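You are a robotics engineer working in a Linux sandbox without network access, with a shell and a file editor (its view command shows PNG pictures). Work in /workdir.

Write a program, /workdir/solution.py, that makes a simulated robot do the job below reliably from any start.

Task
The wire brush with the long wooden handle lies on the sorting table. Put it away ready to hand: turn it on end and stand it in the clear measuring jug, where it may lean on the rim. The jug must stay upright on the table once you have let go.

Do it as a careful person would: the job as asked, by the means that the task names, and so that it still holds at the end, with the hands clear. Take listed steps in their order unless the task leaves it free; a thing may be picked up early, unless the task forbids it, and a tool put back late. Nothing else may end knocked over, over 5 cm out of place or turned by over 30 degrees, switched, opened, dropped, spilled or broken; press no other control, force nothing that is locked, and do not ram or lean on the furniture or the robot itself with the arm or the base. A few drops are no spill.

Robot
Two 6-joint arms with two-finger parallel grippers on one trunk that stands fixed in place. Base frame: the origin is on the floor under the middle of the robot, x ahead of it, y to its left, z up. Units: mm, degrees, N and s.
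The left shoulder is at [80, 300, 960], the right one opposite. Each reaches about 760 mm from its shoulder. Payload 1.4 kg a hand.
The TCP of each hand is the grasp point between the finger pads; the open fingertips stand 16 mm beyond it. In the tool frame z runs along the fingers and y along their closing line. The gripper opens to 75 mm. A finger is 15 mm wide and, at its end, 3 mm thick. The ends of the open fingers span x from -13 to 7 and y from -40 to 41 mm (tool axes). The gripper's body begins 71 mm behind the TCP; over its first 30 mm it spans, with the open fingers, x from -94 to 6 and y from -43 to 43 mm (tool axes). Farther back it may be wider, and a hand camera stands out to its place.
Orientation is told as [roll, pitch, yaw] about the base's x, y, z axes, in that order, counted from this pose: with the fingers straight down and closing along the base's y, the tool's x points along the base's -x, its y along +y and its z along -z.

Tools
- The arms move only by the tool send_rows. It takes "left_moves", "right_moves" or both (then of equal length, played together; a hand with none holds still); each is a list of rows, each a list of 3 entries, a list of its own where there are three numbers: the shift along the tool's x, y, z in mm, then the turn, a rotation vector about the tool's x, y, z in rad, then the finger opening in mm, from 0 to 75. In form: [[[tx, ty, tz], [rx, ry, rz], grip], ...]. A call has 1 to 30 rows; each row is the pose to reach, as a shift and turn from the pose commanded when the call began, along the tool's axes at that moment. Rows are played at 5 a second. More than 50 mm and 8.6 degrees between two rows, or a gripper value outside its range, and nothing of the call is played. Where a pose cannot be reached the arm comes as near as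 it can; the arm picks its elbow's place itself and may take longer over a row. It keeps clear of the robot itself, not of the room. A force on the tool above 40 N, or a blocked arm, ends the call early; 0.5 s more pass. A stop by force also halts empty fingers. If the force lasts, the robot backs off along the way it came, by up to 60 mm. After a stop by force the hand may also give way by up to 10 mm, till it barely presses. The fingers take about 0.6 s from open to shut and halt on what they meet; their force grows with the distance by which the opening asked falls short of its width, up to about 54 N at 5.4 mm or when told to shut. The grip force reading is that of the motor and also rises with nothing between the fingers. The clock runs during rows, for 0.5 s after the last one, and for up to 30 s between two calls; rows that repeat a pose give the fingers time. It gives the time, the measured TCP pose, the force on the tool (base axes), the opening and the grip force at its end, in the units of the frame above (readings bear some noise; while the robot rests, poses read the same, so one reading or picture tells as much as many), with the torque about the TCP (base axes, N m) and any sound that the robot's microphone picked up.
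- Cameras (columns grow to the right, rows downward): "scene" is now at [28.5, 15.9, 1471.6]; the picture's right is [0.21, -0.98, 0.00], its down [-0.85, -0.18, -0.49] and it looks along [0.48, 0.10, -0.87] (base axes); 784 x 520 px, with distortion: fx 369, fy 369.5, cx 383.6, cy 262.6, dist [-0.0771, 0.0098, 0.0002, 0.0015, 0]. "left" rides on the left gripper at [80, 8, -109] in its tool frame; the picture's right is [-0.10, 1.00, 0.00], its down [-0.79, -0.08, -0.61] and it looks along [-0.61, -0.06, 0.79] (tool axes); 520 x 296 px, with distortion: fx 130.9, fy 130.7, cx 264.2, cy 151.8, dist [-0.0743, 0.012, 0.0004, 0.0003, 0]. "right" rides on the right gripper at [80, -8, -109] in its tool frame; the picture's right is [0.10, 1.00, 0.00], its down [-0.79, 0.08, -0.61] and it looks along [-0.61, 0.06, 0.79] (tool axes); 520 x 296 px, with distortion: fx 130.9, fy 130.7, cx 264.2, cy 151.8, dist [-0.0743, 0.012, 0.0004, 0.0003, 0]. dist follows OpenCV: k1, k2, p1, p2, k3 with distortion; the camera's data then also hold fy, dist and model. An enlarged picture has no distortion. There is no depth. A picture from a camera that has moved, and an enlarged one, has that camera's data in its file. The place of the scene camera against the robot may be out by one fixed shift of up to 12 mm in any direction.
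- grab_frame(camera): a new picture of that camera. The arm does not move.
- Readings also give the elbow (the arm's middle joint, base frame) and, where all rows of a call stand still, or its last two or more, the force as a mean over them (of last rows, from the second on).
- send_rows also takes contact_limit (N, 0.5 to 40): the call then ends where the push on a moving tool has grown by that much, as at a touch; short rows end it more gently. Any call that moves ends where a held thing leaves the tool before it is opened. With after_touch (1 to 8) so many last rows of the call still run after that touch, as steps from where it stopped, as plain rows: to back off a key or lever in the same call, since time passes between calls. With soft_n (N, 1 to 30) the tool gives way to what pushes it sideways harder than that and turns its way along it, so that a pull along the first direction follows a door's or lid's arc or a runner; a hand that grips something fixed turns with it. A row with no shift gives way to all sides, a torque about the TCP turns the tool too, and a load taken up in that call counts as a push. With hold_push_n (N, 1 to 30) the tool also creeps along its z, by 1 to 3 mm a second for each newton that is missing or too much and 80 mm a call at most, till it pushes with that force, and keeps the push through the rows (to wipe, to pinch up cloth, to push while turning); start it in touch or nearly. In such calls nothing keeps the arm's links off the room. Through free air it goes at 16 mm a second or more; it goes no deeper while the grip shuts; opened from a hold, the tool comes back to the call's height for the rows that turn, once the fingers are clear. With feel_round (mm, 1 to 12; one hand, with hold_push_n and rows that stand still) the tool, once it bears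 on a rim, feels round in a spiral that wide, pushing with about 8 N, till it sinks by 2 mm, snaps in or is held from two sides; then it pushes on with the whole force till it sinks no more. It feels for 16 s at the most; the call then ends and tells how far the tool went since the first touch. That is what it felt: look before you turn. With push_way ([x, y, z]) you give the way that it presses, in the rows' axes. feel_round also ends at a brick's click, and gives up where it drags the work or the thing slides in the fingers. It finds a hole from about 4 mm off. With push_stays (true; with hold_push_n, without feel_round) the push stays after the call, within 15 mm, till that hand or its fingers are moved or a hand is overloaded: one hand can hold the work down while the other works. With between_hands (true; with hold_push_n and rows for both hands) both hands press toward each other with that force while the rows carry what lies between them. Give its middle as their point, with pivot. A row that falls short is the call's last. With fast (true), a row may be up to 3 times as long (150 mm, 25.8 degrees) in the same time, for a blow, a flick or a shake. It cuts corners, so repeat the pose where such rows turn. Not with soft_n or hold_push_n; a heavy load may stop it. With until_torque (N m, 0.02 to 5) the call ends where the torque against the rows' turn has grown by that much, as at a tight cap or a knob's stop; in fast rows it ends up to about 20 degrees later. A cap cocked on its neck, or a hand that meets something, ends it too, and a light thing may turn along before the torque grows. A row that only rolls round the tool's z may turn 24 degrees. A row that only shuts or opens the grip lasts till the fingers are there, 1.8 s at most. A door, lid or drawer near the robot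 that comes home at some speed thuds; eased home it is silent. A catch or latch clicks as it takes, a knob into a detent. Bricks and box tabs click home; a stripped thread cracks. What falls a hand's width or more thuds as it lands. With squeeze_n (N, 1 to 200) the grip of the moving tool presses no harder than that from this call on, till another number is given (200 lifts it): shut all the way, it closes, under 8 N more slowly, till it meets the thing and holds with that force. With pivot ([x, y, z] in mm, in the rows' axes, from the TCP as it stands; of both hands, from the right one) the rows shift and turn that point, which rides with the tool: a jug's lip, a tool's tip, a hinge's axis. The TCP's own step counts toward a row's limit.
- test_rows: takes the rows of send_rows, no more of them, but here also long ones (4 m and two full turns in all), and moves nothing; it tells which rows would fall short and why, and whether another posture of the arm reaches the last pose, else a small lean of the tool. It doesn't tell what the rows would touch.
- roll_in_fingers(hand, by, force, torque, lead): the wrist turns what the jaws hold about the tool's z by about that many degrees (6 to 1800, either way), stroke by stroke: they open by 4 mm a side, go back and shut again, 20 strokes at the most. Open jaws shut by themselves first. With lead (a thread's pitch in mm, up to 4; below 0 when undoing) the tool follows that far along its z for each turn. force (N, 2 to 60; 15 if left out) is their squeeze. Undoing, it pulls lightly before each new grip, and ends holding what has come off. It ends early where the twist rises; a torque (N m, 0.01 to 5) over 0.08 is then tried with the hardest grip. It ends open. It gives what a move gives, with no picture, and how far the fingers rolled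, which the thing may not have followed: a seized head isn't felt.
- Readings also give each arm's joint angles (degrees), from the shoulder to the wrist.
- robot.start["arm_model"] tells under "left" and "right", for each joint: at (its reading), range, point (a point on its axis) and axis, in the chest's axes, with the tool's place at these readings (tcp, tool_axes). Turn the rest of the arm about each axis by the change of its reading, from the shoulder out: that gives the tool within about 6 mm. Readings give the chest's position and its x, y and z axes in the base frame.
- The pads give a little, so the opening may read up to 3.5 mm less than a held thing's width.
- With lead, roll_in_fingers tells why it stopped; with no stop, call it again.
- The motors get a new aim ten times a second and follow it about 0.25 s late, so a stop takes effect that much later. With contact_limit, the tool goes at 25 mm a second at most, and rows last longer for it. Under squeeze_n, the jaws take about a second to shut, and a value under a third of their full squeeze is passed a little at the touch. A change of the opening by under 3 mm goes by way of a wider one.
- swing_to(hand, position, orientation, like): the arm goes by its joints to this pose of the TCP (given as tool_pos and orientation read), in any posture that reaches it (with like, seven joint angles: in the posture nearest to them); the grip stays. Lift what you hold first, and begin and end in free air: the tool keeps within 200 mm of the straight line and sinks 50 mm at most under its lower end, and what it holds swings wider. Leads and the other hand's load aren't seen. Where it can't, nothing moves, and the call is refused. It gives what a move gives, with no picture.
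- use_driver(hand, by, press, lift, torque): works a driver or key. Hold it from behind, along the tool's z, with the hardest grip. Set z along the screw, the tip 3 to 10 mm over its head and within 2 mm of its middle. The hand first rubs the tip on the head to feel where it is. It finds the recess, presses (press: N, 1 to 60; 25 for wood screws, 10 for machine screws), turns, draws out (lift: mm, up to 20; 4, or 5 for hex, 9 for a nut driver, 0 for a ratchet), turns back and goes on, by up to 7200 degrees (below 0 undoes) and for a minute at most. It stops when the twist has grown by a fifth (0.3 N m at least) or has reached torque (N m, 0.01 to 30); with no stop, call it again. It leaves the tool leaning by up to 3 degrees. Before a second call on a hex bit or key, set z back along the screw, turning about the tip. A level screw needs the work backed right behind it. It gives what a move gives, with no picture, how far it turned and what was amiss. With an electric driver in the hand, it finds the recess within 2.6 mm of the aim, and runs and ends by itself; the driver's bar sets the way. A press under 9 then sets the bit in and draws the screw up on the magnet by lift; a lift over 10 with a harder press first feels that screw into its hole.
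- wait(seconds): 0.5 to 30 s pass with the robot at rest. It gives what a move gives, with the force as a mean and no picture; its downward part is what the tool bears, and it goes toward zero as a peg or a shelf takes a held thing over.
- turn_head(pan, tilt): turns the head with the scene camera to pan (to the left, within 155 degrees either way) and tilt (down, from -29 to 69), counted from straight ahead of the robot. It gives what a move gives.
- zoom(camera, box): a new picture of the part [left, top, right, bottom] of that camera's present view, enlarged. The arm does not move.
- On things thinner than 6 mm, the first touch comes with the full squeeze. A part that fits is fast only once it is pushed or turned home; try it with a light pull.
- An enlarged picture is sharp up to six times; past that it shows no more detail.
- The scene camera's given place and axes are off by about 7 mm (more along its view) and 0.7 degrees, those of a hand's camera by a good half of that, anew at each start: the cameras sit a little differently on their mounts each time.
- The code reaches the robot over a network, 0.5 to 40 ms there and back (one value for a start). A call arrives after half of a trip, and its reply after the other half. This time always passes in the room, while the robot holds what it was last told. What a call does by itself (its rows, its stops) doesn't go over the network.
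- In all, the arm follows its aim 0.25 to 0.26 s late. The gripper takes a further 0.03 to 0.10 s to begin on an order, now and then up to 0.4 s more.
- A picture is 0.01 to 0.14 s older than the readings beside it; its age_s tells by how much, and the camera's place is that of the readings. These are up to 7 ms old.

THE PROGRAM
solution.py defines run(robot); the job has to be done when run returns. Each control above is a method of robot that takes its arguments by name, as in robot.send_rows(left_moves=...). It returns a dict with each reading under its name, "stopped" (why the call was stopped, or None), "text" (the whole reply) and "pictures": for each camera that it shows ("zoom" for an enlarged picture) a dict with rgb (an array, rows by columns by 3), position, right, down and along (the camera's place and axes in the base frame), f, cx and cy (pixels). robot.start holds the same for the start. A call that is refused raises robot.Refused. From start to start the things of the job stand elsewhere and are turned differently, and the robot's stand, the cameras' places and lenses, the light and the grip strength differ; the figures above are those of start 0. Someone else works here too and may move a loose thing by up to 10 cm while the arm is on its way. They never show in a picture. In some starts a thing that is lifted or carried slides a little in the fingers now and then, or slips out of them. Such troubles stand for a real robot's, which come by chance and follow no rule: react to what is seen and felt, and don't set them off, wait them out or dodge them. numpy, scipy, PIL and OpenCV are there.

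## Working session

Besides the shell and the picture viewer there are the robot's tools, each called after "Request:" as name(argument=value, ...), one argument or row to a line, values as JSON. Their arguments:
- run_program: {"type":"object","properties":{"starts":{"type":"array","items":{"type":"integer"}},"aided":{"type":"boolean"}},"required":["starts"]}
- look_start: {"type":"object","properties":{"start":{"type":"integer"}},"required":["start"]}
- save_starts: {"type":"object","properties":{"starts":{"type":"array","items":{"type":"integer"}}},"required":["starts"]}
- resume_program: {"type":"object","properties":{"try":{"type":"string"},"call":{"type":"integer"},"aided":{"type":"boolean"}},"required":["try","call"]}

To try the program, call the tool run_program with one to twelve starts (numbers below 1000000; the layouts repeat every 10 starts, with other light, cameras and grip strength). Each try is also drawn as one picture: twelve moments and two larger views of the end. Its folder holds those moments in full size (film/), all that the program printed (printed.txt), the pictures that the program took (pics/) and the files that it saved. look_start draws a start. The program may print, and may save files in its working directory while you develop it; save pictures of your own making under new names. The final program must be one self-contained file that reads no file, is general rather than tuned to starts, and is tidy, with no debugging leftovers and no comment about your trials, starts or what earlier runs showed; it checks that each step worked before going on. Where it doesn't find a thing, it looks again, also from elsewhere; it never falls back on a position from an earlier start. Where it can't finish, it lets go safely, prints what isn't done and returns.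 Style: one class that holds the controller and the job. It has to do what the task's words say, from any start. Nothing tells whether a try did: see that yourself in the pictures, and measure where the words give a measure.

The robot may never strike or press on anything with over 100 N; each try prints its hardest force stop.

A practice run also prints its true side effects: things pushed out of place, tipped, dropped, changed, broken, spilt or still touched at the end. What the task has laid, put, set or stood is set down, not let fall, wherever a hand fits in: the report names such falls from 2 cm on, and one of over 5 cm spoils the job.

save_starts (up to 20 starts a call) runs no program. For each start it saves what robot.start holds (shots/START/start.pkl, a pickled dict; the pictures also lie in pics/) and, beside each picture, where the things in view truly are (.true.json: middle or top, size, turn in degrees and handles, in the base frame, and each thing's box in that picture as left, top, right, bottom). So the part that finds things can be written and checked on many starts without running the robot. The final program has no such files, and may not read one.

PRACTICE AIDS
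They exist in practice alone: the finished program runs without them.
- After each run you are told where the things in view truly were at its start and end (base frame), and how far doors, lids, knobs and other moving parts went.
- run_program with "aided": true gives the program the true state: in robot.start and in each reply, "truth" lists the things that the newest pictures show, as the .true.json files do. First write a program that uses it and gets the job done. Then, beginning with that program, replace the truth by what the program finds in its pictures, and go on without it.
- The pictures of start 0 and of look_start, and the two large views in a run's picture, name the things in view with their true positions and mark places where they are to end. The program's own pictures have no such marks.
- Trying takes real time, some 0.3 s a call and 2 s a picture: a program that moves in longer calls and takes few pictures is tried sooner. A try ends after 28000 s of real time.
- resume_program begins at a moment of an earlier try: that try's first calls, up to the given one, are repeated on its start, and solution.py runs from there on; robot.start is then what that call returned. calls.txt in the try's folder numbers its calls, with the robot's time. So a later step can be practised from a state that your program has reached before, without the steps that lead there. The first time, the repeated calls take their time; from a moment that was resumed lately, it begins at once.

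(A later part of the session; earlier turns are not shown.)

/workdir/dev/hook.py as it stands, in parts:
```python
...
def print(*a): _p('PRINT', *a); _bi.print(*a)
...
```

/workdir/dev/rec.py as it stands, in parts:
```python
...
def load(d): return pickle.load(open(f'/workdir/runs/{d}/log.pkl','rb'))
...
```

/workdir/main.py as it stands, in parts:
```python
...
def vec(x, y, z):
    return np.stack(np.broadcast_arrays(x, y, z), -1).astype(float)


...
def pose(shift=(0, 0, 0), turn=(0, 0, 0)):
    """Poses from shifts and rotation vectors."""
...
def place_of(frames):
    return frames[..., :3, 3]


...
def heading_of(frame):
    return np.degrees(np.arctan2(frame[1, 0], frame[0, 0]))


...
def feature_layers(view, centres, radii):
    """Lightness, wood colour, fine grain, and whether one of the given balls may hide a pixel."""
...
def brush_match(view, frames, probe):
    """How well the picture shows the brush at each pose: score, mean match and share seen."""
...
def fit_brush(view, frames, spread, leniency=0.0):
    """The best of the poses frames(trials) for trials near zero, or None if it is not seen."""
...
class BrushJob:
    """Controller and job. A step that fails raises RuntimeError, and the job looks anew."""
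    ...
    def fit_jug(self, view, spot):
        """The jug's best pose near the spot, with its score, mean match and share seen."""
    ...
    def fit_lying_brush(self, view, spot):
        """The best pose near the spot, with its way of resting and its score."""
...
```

```bash
cd /workdir && ls runs/024_start1024/pics | grep png | tr '\n' ' '; python3 - <<'E'
import glob,cv2,numpy as np
ims=[]
for s in range(1020,1030):
    f=sorted(glob.glob(f'runs/024_start{s}/pics/*.png'))[-1]
    im=cv2.resize(cv2.imread(f),(392,260)); cv2.putText(im,str(s),(5,20),0,0.7,(0,0,0),2); ims.append(im)
ims+= [np.zeros_like(ims[0])]*2
cv2.imwrite('dev/ends024.png',np.vstack([np.hstack(ims[i:i+4]) for i in (0,4,8)]))
E
```

```text
000_left.png 000_right.png 000_scene.png 005_scene.png 006_zoom.png 007_zoom.png 011_right.png 013_zoom.png 016_right.png 017_zoom.png 028_scene.png 029_zoom.png 030_zoom.png 031_zoom.png 035_right.png 037_zoom.png 040_right.png 045_scene.png 046_zoom.png 047_zoom.png 048_zoom.png 052_right.png 054_zoom.png 057_right.png 058_zoom.png 068_scene.png 069_zoom.png 070_zoom.png 071_zoom.png 075_right.png 077_zoom.png 080_right.png 081_zoom.png 085_right.png 092_scene.png 093_zoom.png 094_zoom.png 095_zoom.png 099_right.png 103_scene.png 104_zoom.png 105_zoom.png 106_zoom.png 110_right.png 114_scene.png 115_zoom.png 116_zoom.png 117_zoom.png 121_right.png 123_zoom.png 125_right.png 126_zoom.png 131_right.png 143_scene.png 144_zoom.png 145_zoom.png 146_zoom.png 150_left.png 152_zoom.png 154_left.png 155_zoom.png 157_left.png 158_zoom.png 165_left.png 168_left.png 169_zoom.png 172_left.png 173_zoom.png 183_zoom.png 198_scene.png 199_zoom.png 200_zoom.png 
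```

View /workdir/dev/ends024.png

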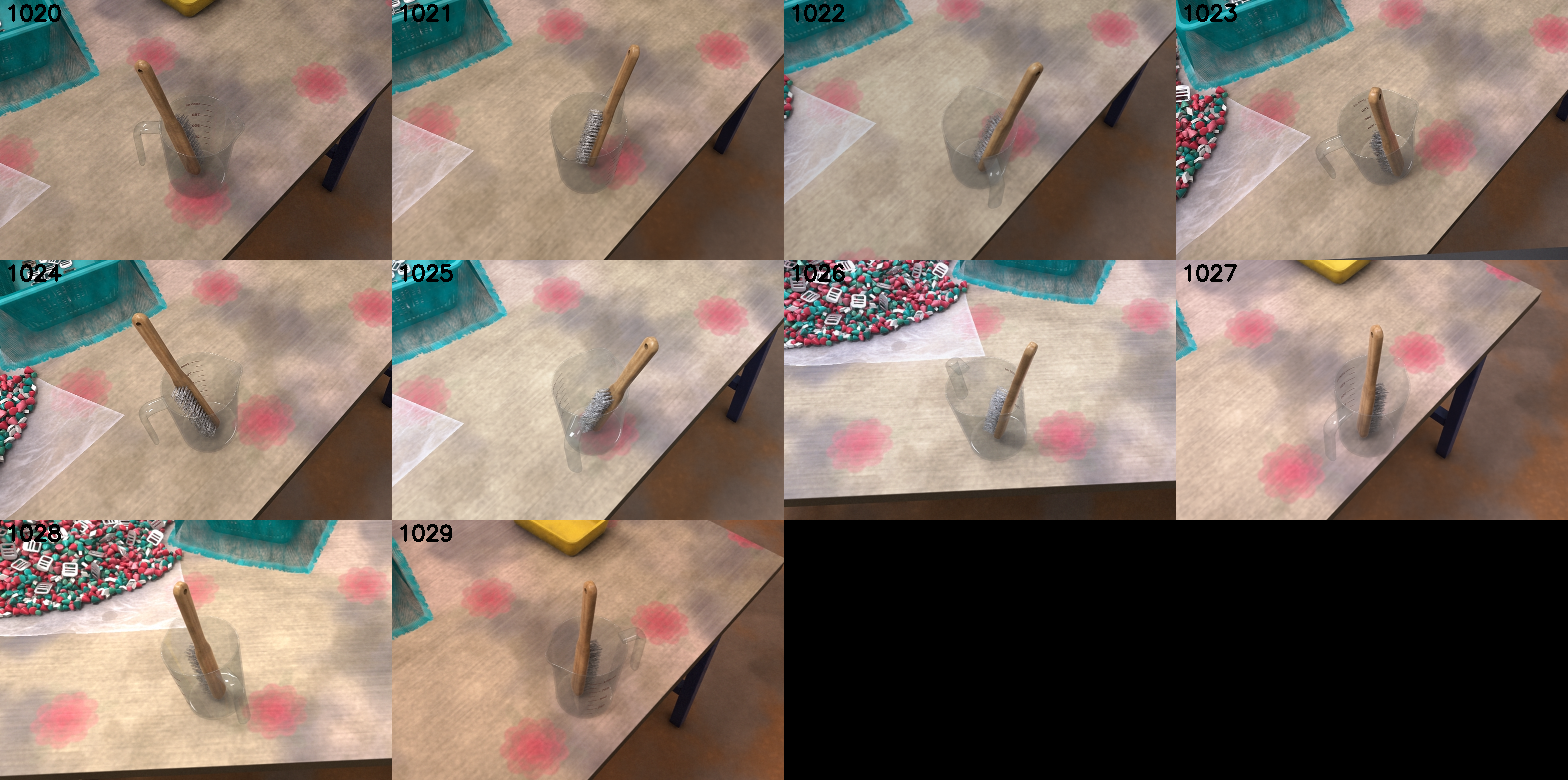

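```bash
cd /workdir && python3 - <<'E'
import glob,cv2,numpy as np
d='runs/024_start1024/pics/'
names=['095_zoom','099_right','106_zoom','110_right','117_zoom','121_right','144_zoom','146_zoom','158_zoom','173_zoom','183_zoom','199_zoom']
ims=[]
for n in names:
    im=cv2.resize(cv2.imread(d+n+'.png'),(520,330)); cv2.putText(im,n,(5,20),0,0.7,(0,0,0),2); ims.append(im)
cv2.imwrite('dev/m1024.png',np.vstack([np.hstack(ims[i:i+3]) for i in (0,3,6,9)]))
E
cat runs/024_start1024/pics/144_zoom.json; ls dev
```

```text
{"position": [40.2, -4.7, 1482.2], "right": [-0.0549, -0.9985, 0.0], "down": [-0.7964, 0.0438, -0.6032], "along": [0.6023, -0.0331, -0.7976], "f": 1338.3, "cx": 610.6, "cy": 97.7, "age_s": 0.035}build.sh
e1.py
e2.py
e3.py
e4.py
e5.py
e6.py
e7.py
e8.py
ed.py
ends024.png
exp1.py
exp2.py
expo.py
force_skew.py
hook.py
inhand.py
jug97.py
kin.py
kin0.py
l4.py
lag.py
m0.png
m1.png
m1024.png
m2.png
m3.png
m4.png
main_v1.py
main_v2.py
main_v3.py
main_v4.py
main_v5.py
main_v6.py
mos.py
moves.py
rec.py
refused.py
sheet.py
sl.sh
slow.py
spots.py
station.py
stress.py
summ.py
t.py
t99.py
t_berth.py
t_br.py
t_jug.py
t_jug2.py
t_map.py
t_plan.py
tight.py
topv.py
v.png
v1.py
v2.png
v2.py
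v3.py
v_below.py
v_fing.py
v_hand.py
vis.py
wake.py
zcor.py
```

View /workdir/dev/m1024.png

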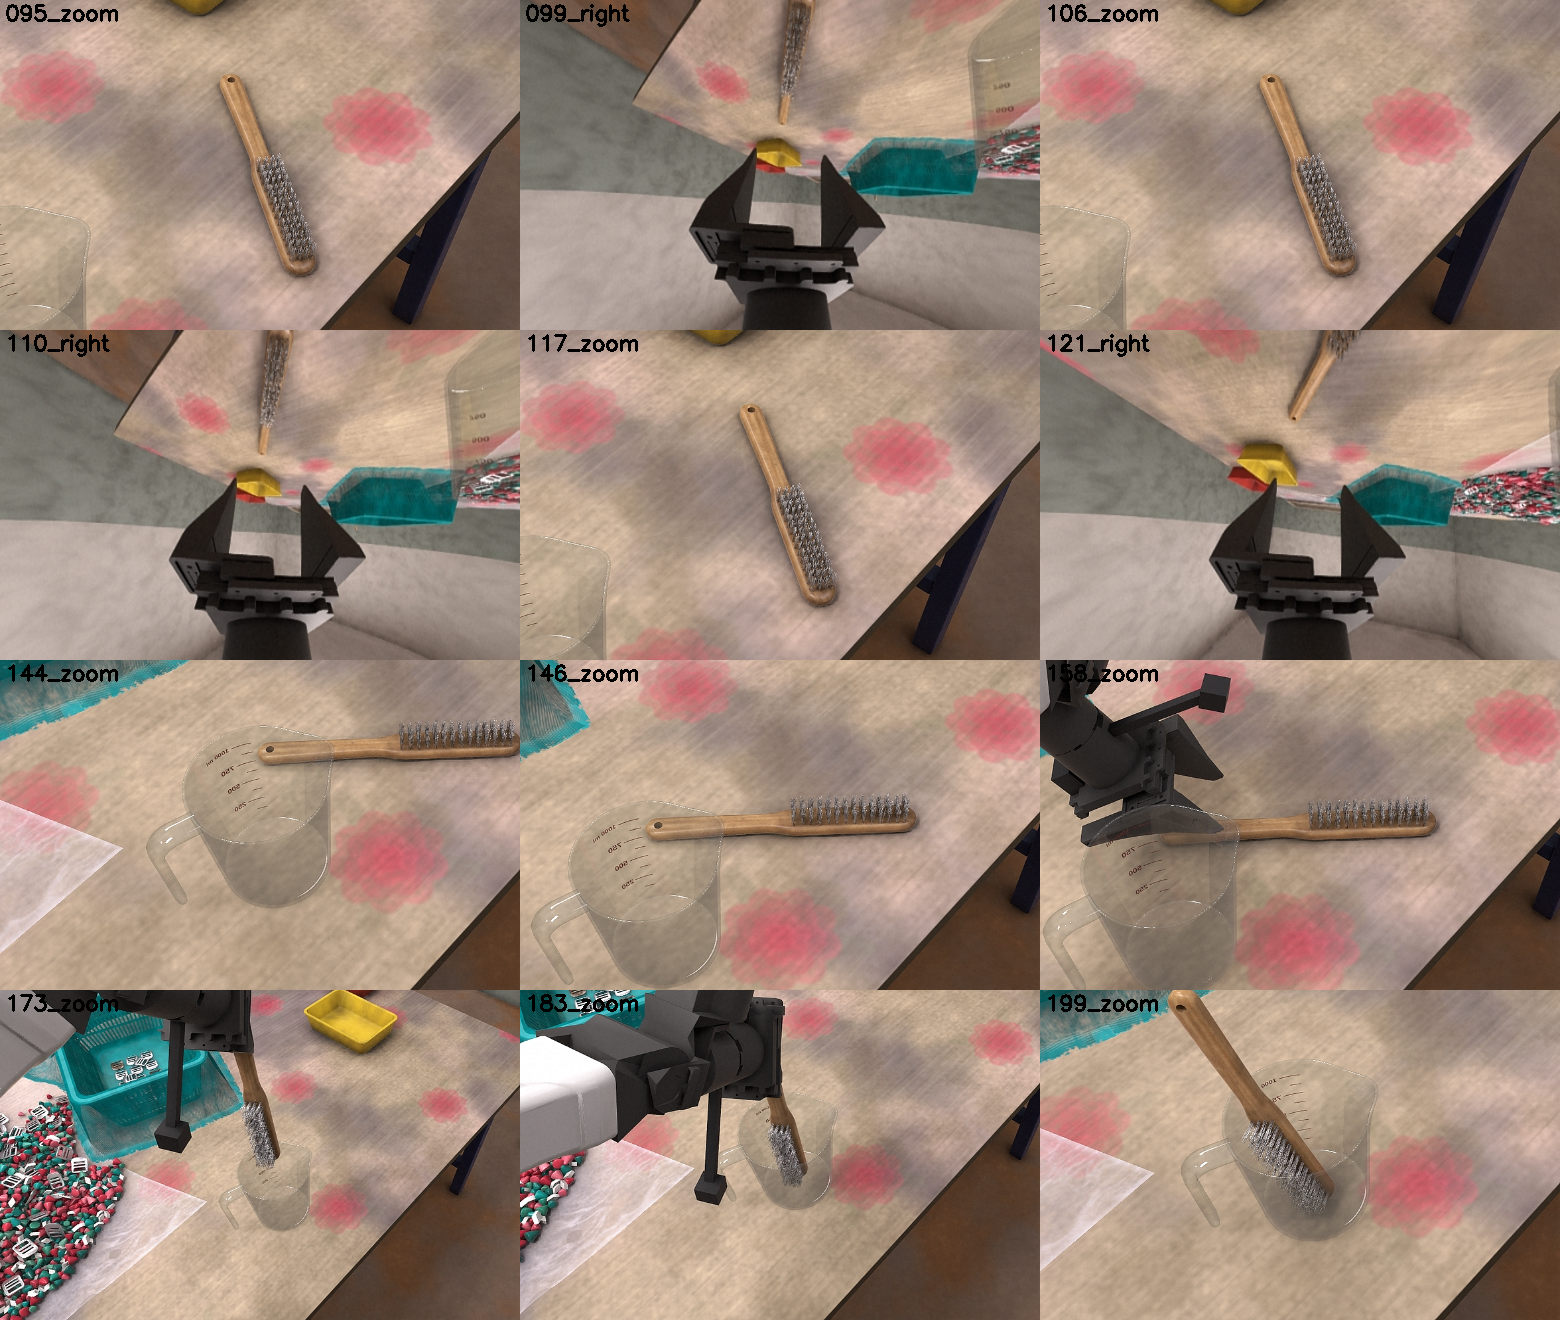

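```bash
cd /workdir && cmp solution.py main.py && python3 - <<'E'
import json,cv2,numpy as np
import solution as S
d='runs/024_start1024/pics/'
job=S.BrushJob.__new__(S.BrushJob)
for n in ['006','029','046','069','093','115','123','144','152','155','158','169','173','183','199']:
    v={k:(np.array(x) if isinstance(x,list) else x) for k,x in json.load(open(d+n+'_zoom.json')).items()}
    v['rgb']=cv2.imread(d+n+'_zoom.png')[...,::-1].copy()
    v['layers']=S.feature_layers(v,np.zeros((0,3)),np.zeros(0))
    fits=[job.fit_jug(v,np.array([441.+dx,99+dy,0])) for dx in (-10,0,10) for dy in (-10,0,10)]
    jug,sc,m,sh=max(fits,key=lambda f:f[1])
    print(n,np.round(S.place_of(jug)[:2],1),round(S.heading_of(jug),1),round(sc,2))
E
```

```text
006 [447.   96.4] 122.2 0.66
029 [447.   96.5] 122.4 0.67
046 [446.7  96.1] 127.0 0.67
069 [446.8  96.4] 122.0 0.66
093 [446.9  96.3] 122.0 0.67
115 [446.6  96.1] 127.0 0.66
123 [446.8  96.4] 126.7 0.65
144 [446.6  96. ] 126.8 0.67
152 [447.   96.6] 122.5 0.67
155 [446.5  96.1] 121.6 0.63
158 [446.7  96.1] 121.3 0.64
169 [447.  97.] 127.1 0.62
173 [446.8  96.9] 127.0 0.66
183 [441.6  89.2] 13.4 0.53
199 [437.7  87.6] 114.3 0.59
```

```bash
cd /workdir && python3 - <<'E'
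import cv2,numpy as np
d='runs/024_start1024/pics/'
def crop(n):
    im=cv2.imread(d+n+'.png')[20:400,190:570]; im=cv2.resize(im,(520,520),interpolation=cv2.INTER_CUBIC); cv2.putText(im,n,(5,510),0,0.7,(0,0,0),2); return im
def hand(n):
    im=cv2.imread(d+n+'.png'); cv2.putText(im,n,(5,20),0,0.7,(0,0,0),2); return im
cv2.imwrite('dev/m1024b.png',np.vstack([np.hstack([crop(n) for n in ('169_zoom','173_zoom','183_zoom')]),np.hstack([hand(n) for n in ('165_left','168_left','172_left')])]))
E
cat dev/hook.py | head -80; cat dev/build.sh
```

```text
# ---- development hook (not part of the final program)
import pickle as _pk, time as _time, traceback as _tb, builtins as _bi
np.set_printoptions(precision=1, suppress=True, linewidth=200)
_LOG = []; _TXT = []; _T = {}; _REC = []
def _p(*a): _TXT.append(' '.join(str(x) for x in a))
def print(*a): _p('PRINT', *a); _bi.print(*a)
def _tb_frame():
    b = _T.get('wire brush')
    if not b: return None
    return np.array(b['centre']), np.array(b['handles'][0]), b['yaw'], b['tilt'], b['foot_top_z']
def _berr(F):
    t = _tb_frame()
    if F is None or t is None: return 'n/a' if F is not None else None
    c, h = to_base(F, np.array([[0, 0, -13.], [-76, 0, 0]]))
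    return f'err c {c - t[0]} h {h - t[1]}'
def _jerr(F):
    j = _T.get('measuring jug')
    if F is None or not j: return 'n/a' if F is not None else None
    a = np.radians(j['yaw']); c = np.array(j['centre'][:2]) - 14 * np.array([np.cos(a), np.sin(a)])
    return f'err {F[:2, 3] - c} yaw {(heading_of(F) - j["yaw"] + 180) % 360 - 180:.0f}'
class _Rob:
    def __init__(s, r):
        s.r = r; s.start = r.start; s.Refused = r.Refused; s.n = 0; s.last = {}; s.note(r.start)
    def note(s, o):
        msg = ''
        for t in o.get('truth') or []:
            if t['name'] in ('wire brush', 'measuring jug'):
                _T[t['name']] = t; k = (t['centre'], t['yaw'], t['tilt'], t['foot_top_z'][0])
                if s.last.get(t['name']) != k: msg += f' {t["name"].split()[1].upper()} {np.array(k[0]).astype(int)} y{k[1]:.0f} t{k[2]} z{k[3]:.0f}'
                s.last[t['name']] = k
        return msg
    def __getattr__(s, name):
        def f(**kw):
            s.n += 1
            o = getattr(s.r, name)(**kw)
            msg = s.note(o)
            _LOG.append((name, kw, {k: v for k, v in o.items() if k != 'truth'}, dict(_T)))
            if name in ('send_rows', 'swing_to', 'wait'):
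                h = 'left' if 'left_moves' in kw else kw.get('hand', 'right')
                ex = {k: v for k, v in o.items() if not k.startswith(('left_', 'right_', 'chest', 'head')) and 'allow' not in k and k not in ('t', 'text', 'truth', 'pictures') and v}
                _p(f'  #{s.n} t{o["t"]} {h[0]} n{len(kw.get(h + "_moves", []))} {np.array(o[h + "_tool_pos"]).astype(int)} F{np.array(o[h + "_force"]).astype(int)} g{o[h + "_finger_gap"]}{msg}', ex or '')
            elif msg: _p(f'  #{s.n} {name}{msg}')
            return o
        return f
def _wrap(name, show, rec=False):
    old = getattr(BrushJob, name, None)
    if old is None: return
    def f(self, *a, **k):
        if show is None: _p(name); return old(self, *a, **k)
        st = {k: (dict(v) if isinstance(v, dict) else v) for k, v in self.__dict__.items() if k != 'robot'}
        n0 = len(_LOG); t0 = _time.process_time(); o = old(self, *a, **k)
        _p(f'{name} #{self.robot.n} ({_time.process_time() - t0:.1f}s)', show(self, o, a))
        if rec: _REC.append(dict(name=name, state=st, args=[{k: v for k, v in x.items() if k != 'layers'} if isinstance(x, dict) else x for x in a], calls=(n0, len(_LOG)), out=o, truth=dict(_T)))
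        return o
    setattr(BrushJob, name, f)
_LAST = {}
def _spy(name):
    old = globals()[name]
    def f(view, frames, *a, **k):
        o = old(view, frames, *a, **k)
        if len(frames) == 1: _LAST.setdefault(name, []).append(tuple(round(float(x[0]), 2) for x in o))
        return o
    globals()[name] = f
_spy('brush_match'); _spy('jug_match')
def _sc(n, k=3): return sorted(_LAST.pop(n, []), reverse=True)[:k]
_wrap('find_jug', lambda s, o, a: f'{_jerr(o)} {_sc("jug_match")}', True)
_wrap('track_jug', lambda s, o, a: f'{o} {s.jug[:2, 3]} {_jerr(s.jug)} {_sc("jug_match")}', True)
_wrap('find_lying_brush', lambda s, o, a: f'{o[0][:2, 3]} {heading_of(o[0]):.0f} {_berr(o[0])} {o[1]} {[x[0] for x in _sc("brush_match", 4)]}', True)
_wrap('find_standing_brush', lambda s, o, a: f'{_berr(o[0])} {o[1]:.2f}', True)
_wrap('brush_below', lambda s, o, a: f'{_berr(o)} {_sc("brush_match")}', True)
_wrap('brush_in_hand', lambda s, o, a: f'{_berr(o)} {_sc("brush_match")} nominal {_berr(s.tool(s.hand) @ s.held)}', True)
_wrap('brush_in_fingers', lambda s, o, a: f'{None if o is None else (inv(o) @ s.tool(s.hand))[:3, 3]} turn {None if o is None else turn_of(inv(s.tool(s.hand) @ s.held) @ o)} was {inv(s.held)[:3, 3]} {_berr(o)} {_LAST.pop("brush_match")[-1]}', True)
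_wrap('choose_grasp', lambda s, o, a: f'{o[0]} at {o[1][:3, 3]} z {o[1][:3, 2] * 10} x {o[1][:3, 0] * 10} serves {o[-1]} q {joints_for(o[0], a[0] @ o[1])} room {np.array(s.room(o[0], joints_for(o[0], a[0] @ o[1])))}', True)
for _n in ('pick', 'lay_down', 'stand_in_jug', 'survey'): _wrap(_n, None)
def run(robot):
    try:
        BrushJob(_Rob(robot)).run()
    except Exception:
cat /workdir/main.py /workdir/dev/hook.py $1 > /workdir/solution.py
```

View /workdir/dev/m1024b.png

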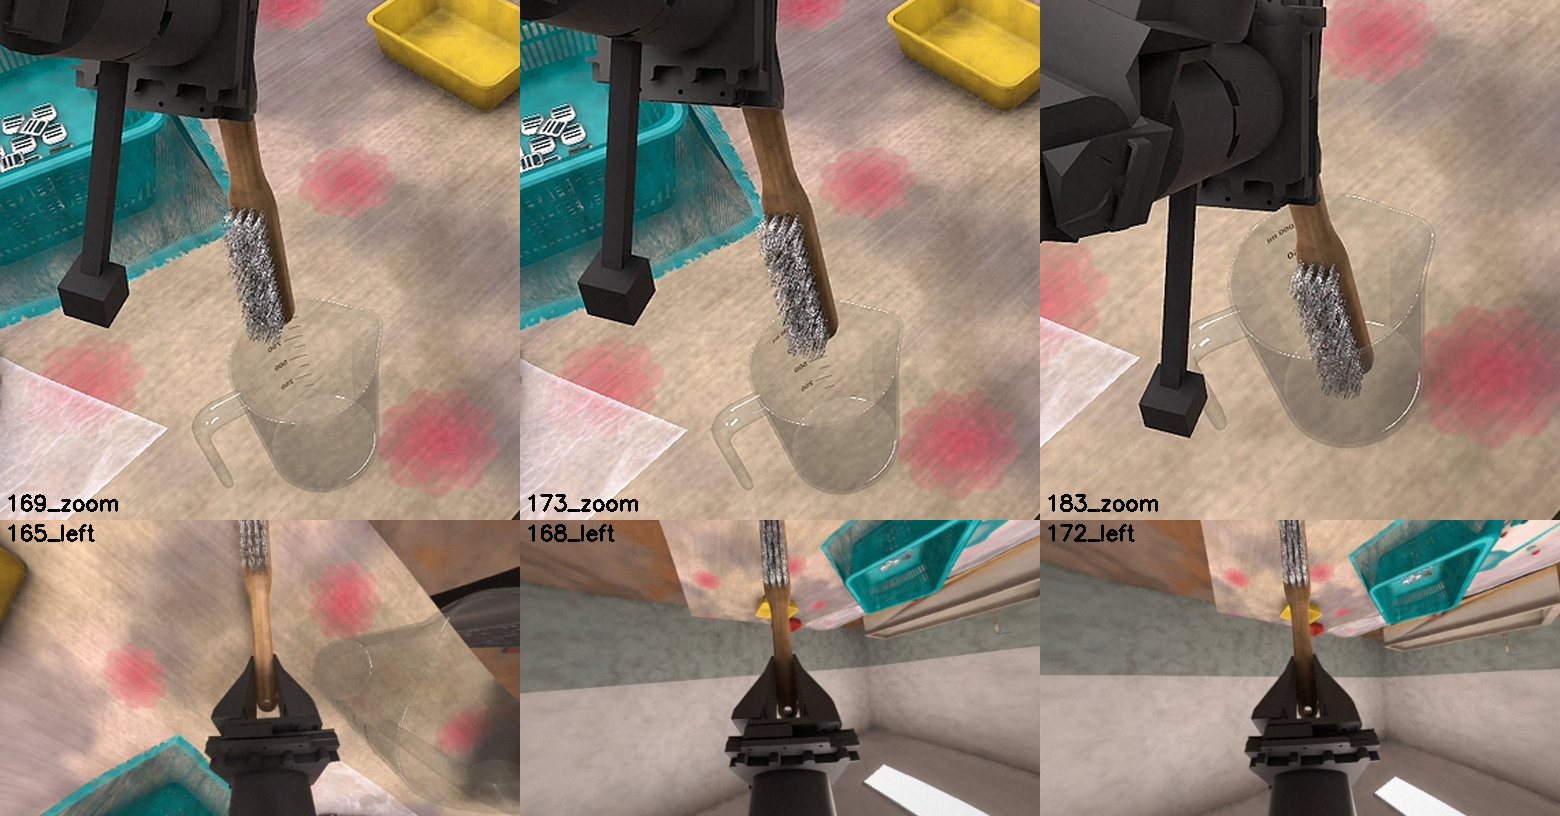

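```bash
cd /workdir && cat > dev/c1024.py <<'E'
import sys; sys.path.insert(0,'/workdir')
import json,cv2,numpy as np
import main as S
from numpy.linalg import inv
np.set_printoptions(precision=1,suppress=True)
d='/workdir/runs/024_start1024/pics/'
def load(n):
    v={k:(np.array(x) if isinstance(x,list) else x) for k,x in json.load(open(d+n+'.json')).items()}
    v['rgb']=cv2.imread(d+n+'.png')[...,::-1].copy()
    v['layers']=S.feature_layers(v,np.zeros((0,3)),np.zeros(0)); return v
job=S.BrushJob.__new__(S.BrushJob)
def hit(v,px,z):
    r=v['along']+(px[0]-v['cx'])/v['f']*v['right']+(px[1]-v['cy'])/v['f']*v['down']
    return v['position']+r*(z-v['position'][2])/r[2]
for n,a,b in (('146_zoom',(190,268),(595,252)),('095_zoom',(345,118),(458,430))):
    v=load(n); p,q=hit(v,a,740),hit(v,b,740); m=(p+q)/2
    f=job.fit_lying_brush(v,np.r_[m[:2],np.degrees(np.arctan2(*(q-p)[[1,0]]))])
    print(n,S.place_of(f[0]),S.heading_of(f[0]),f[1:])
exp=f[0]; roll=S.pose(turn=(f[1][1],0,0))
for n in ('099_right','110_right','121_right'):
    v=load(n)
    def frames(t): return exp@inv(roll)@S.pose(t[:,:3],S.vec(0,t[:,3],t[:,4]))@roll
    b=S.fit_brush(v,frames,(20,20,7,2.5,5),0.2)
    print(n,None if b is None else (S.place_of(b)-S.place_of(exp),S.heading_of(b@inv(exp)),np.ravel(S.brush_match(v,b[None],2.5)).round(2).tolist()))
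E
python3 dev/c1024.py; cat runs/024_start1024/pics/172_left.json
```

```text
146_zoom [577.7 -22.5 727. ] -88.94105653228328 ((7.0, 180.0), np.float32(0.85769844))
095_zoom [ 655.2 -135.   727. ] -170.7834923397864 ((7.0, 180.0), np.float32(0.90566206))
099_right (array([-33.7,  -6. ,  -2.9]), np.float64(-1.2193521806492296), [0.5, 0.46, 0.86])
110_right (array([-17.4,  -3.7, -12.4]), np.float64(-0.8732230207099603), [0.56, 0.47, 0.91])
121_right (array([-31.9,  -1.5,  -2.2]), np.float64(-1.9188621608272591), [0.64, 0.8, 0.52])
{"position": [308.6, 124.6, 1164.2], "right": [0.3005, 0.9538, -0.0051], "down": [0.0743, -0.0181, 0.9971], "along": [0.9509, -0.2999, -0.0763], "f": 130.9, "cx": 264.2, "cy": 151.8, "fy": 130.7, "dist": [-0.0743, 0.012, 0.0004, 0.0003, 0], "model": "radial", "age_s": 0.049}
```

```bash
cd /workdir && python3 - <<'E'
import glob,cv2,numpy as np,os
def tile(f):
    im=cv2.resize(cv2.imread(f),(390,250)); cv2.putText(im,f.split('start')[1][:4]+' '+os.path.basename(f)[:-4],(5,20),0,0.6,(0,0,0),2); return im
d='runs/024_start1024/pics/'
fs=[d+n+'.png' for n in ('007_zoom','016_right','017_zoom','031_zoom','048_zoom','057_right','058_zoom','071_zoom','080_right','081_zoom','085_right','095_zoom')]
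g=[f for f in sorted(glob.glob('runs/024_start1027/pics/*.png')) if '/000_' not in f]
print([os.path.basename(f) for f in g])
fs+=[g[2],g[5],g[7],g[11]]
ims=[tile(f) for f in fs]
cv2.imwrite('dev/slips.png',np.vstack([np.hstack(ims[i:i+4]) for i in range(0,16,4)]))
E
```

```text
['005_scene.png', '006_zoom.png', '007_zoom.png', '011_left.png', '013_zoom.png', '016_left.png', '017_zoom.png', '022_left.png', '032_scene.png', '033_zoom.png', '034_zoom.png', '035_zoom.png', '039_left.png', '041_zoom.png', '044_left.png', '045_zoom.png', '050_left.png', '054_left.png', '055_zoom.png', '057_left.png', '058_zoom.png', '068_zoom.png', '083_scene.png', '084_zoom.png', '085_zoom.png']
```

View /workdir/dev/slips.png

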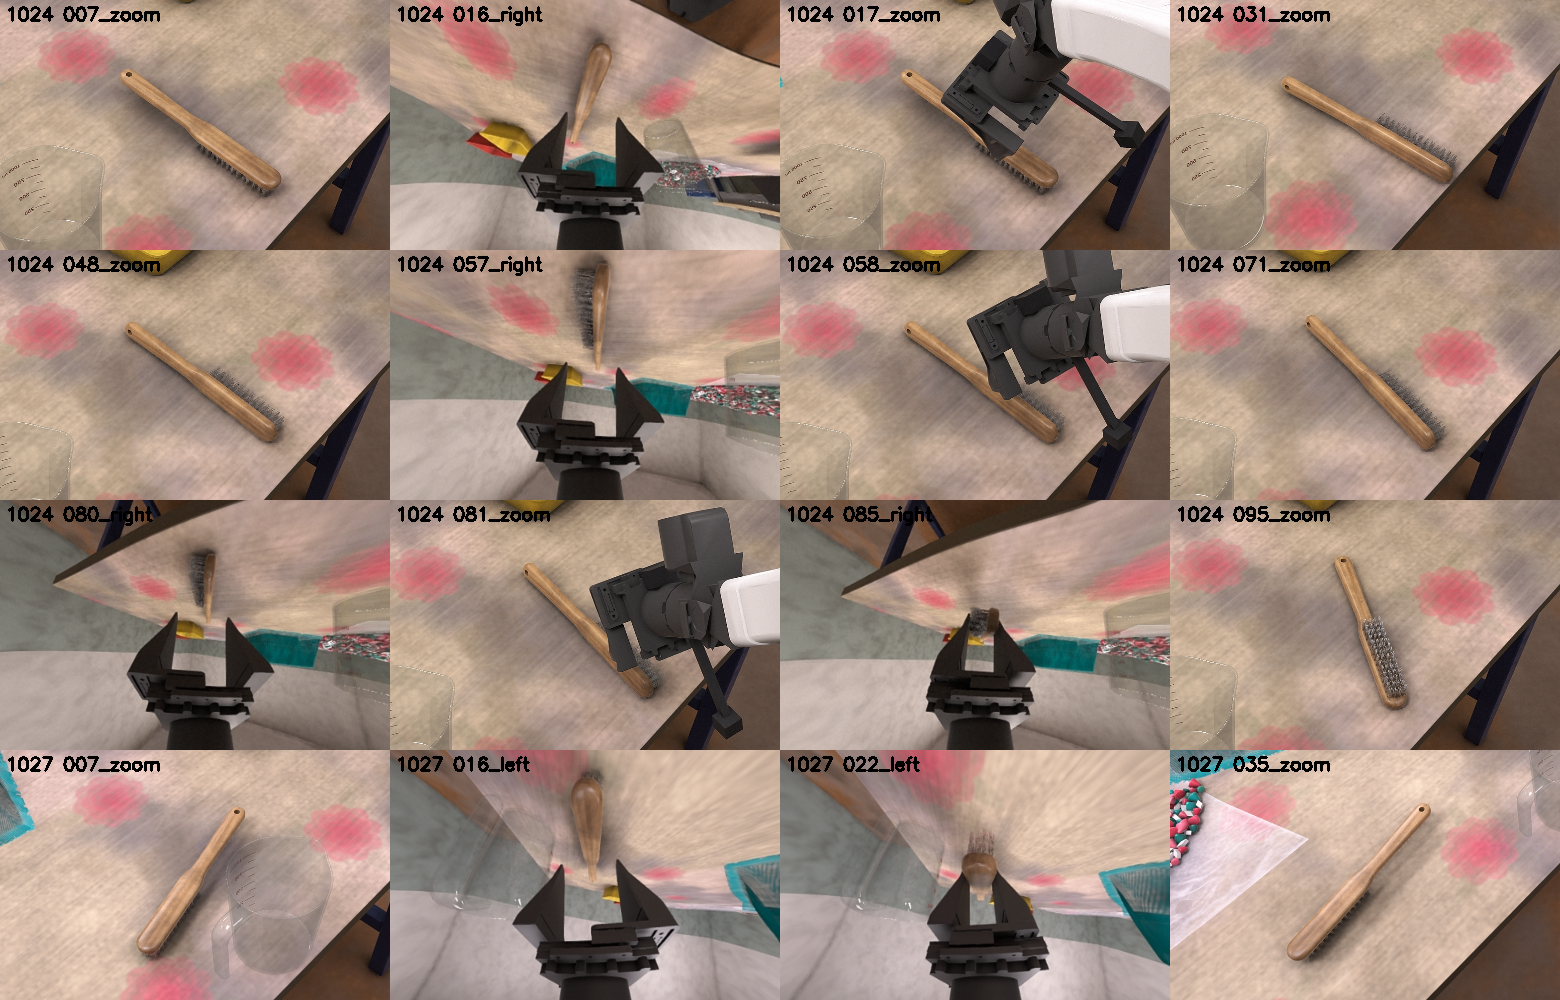

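```bash
cd /workdir && cmp solution.py dev/main_v6.py
```

```text
(no output)
```

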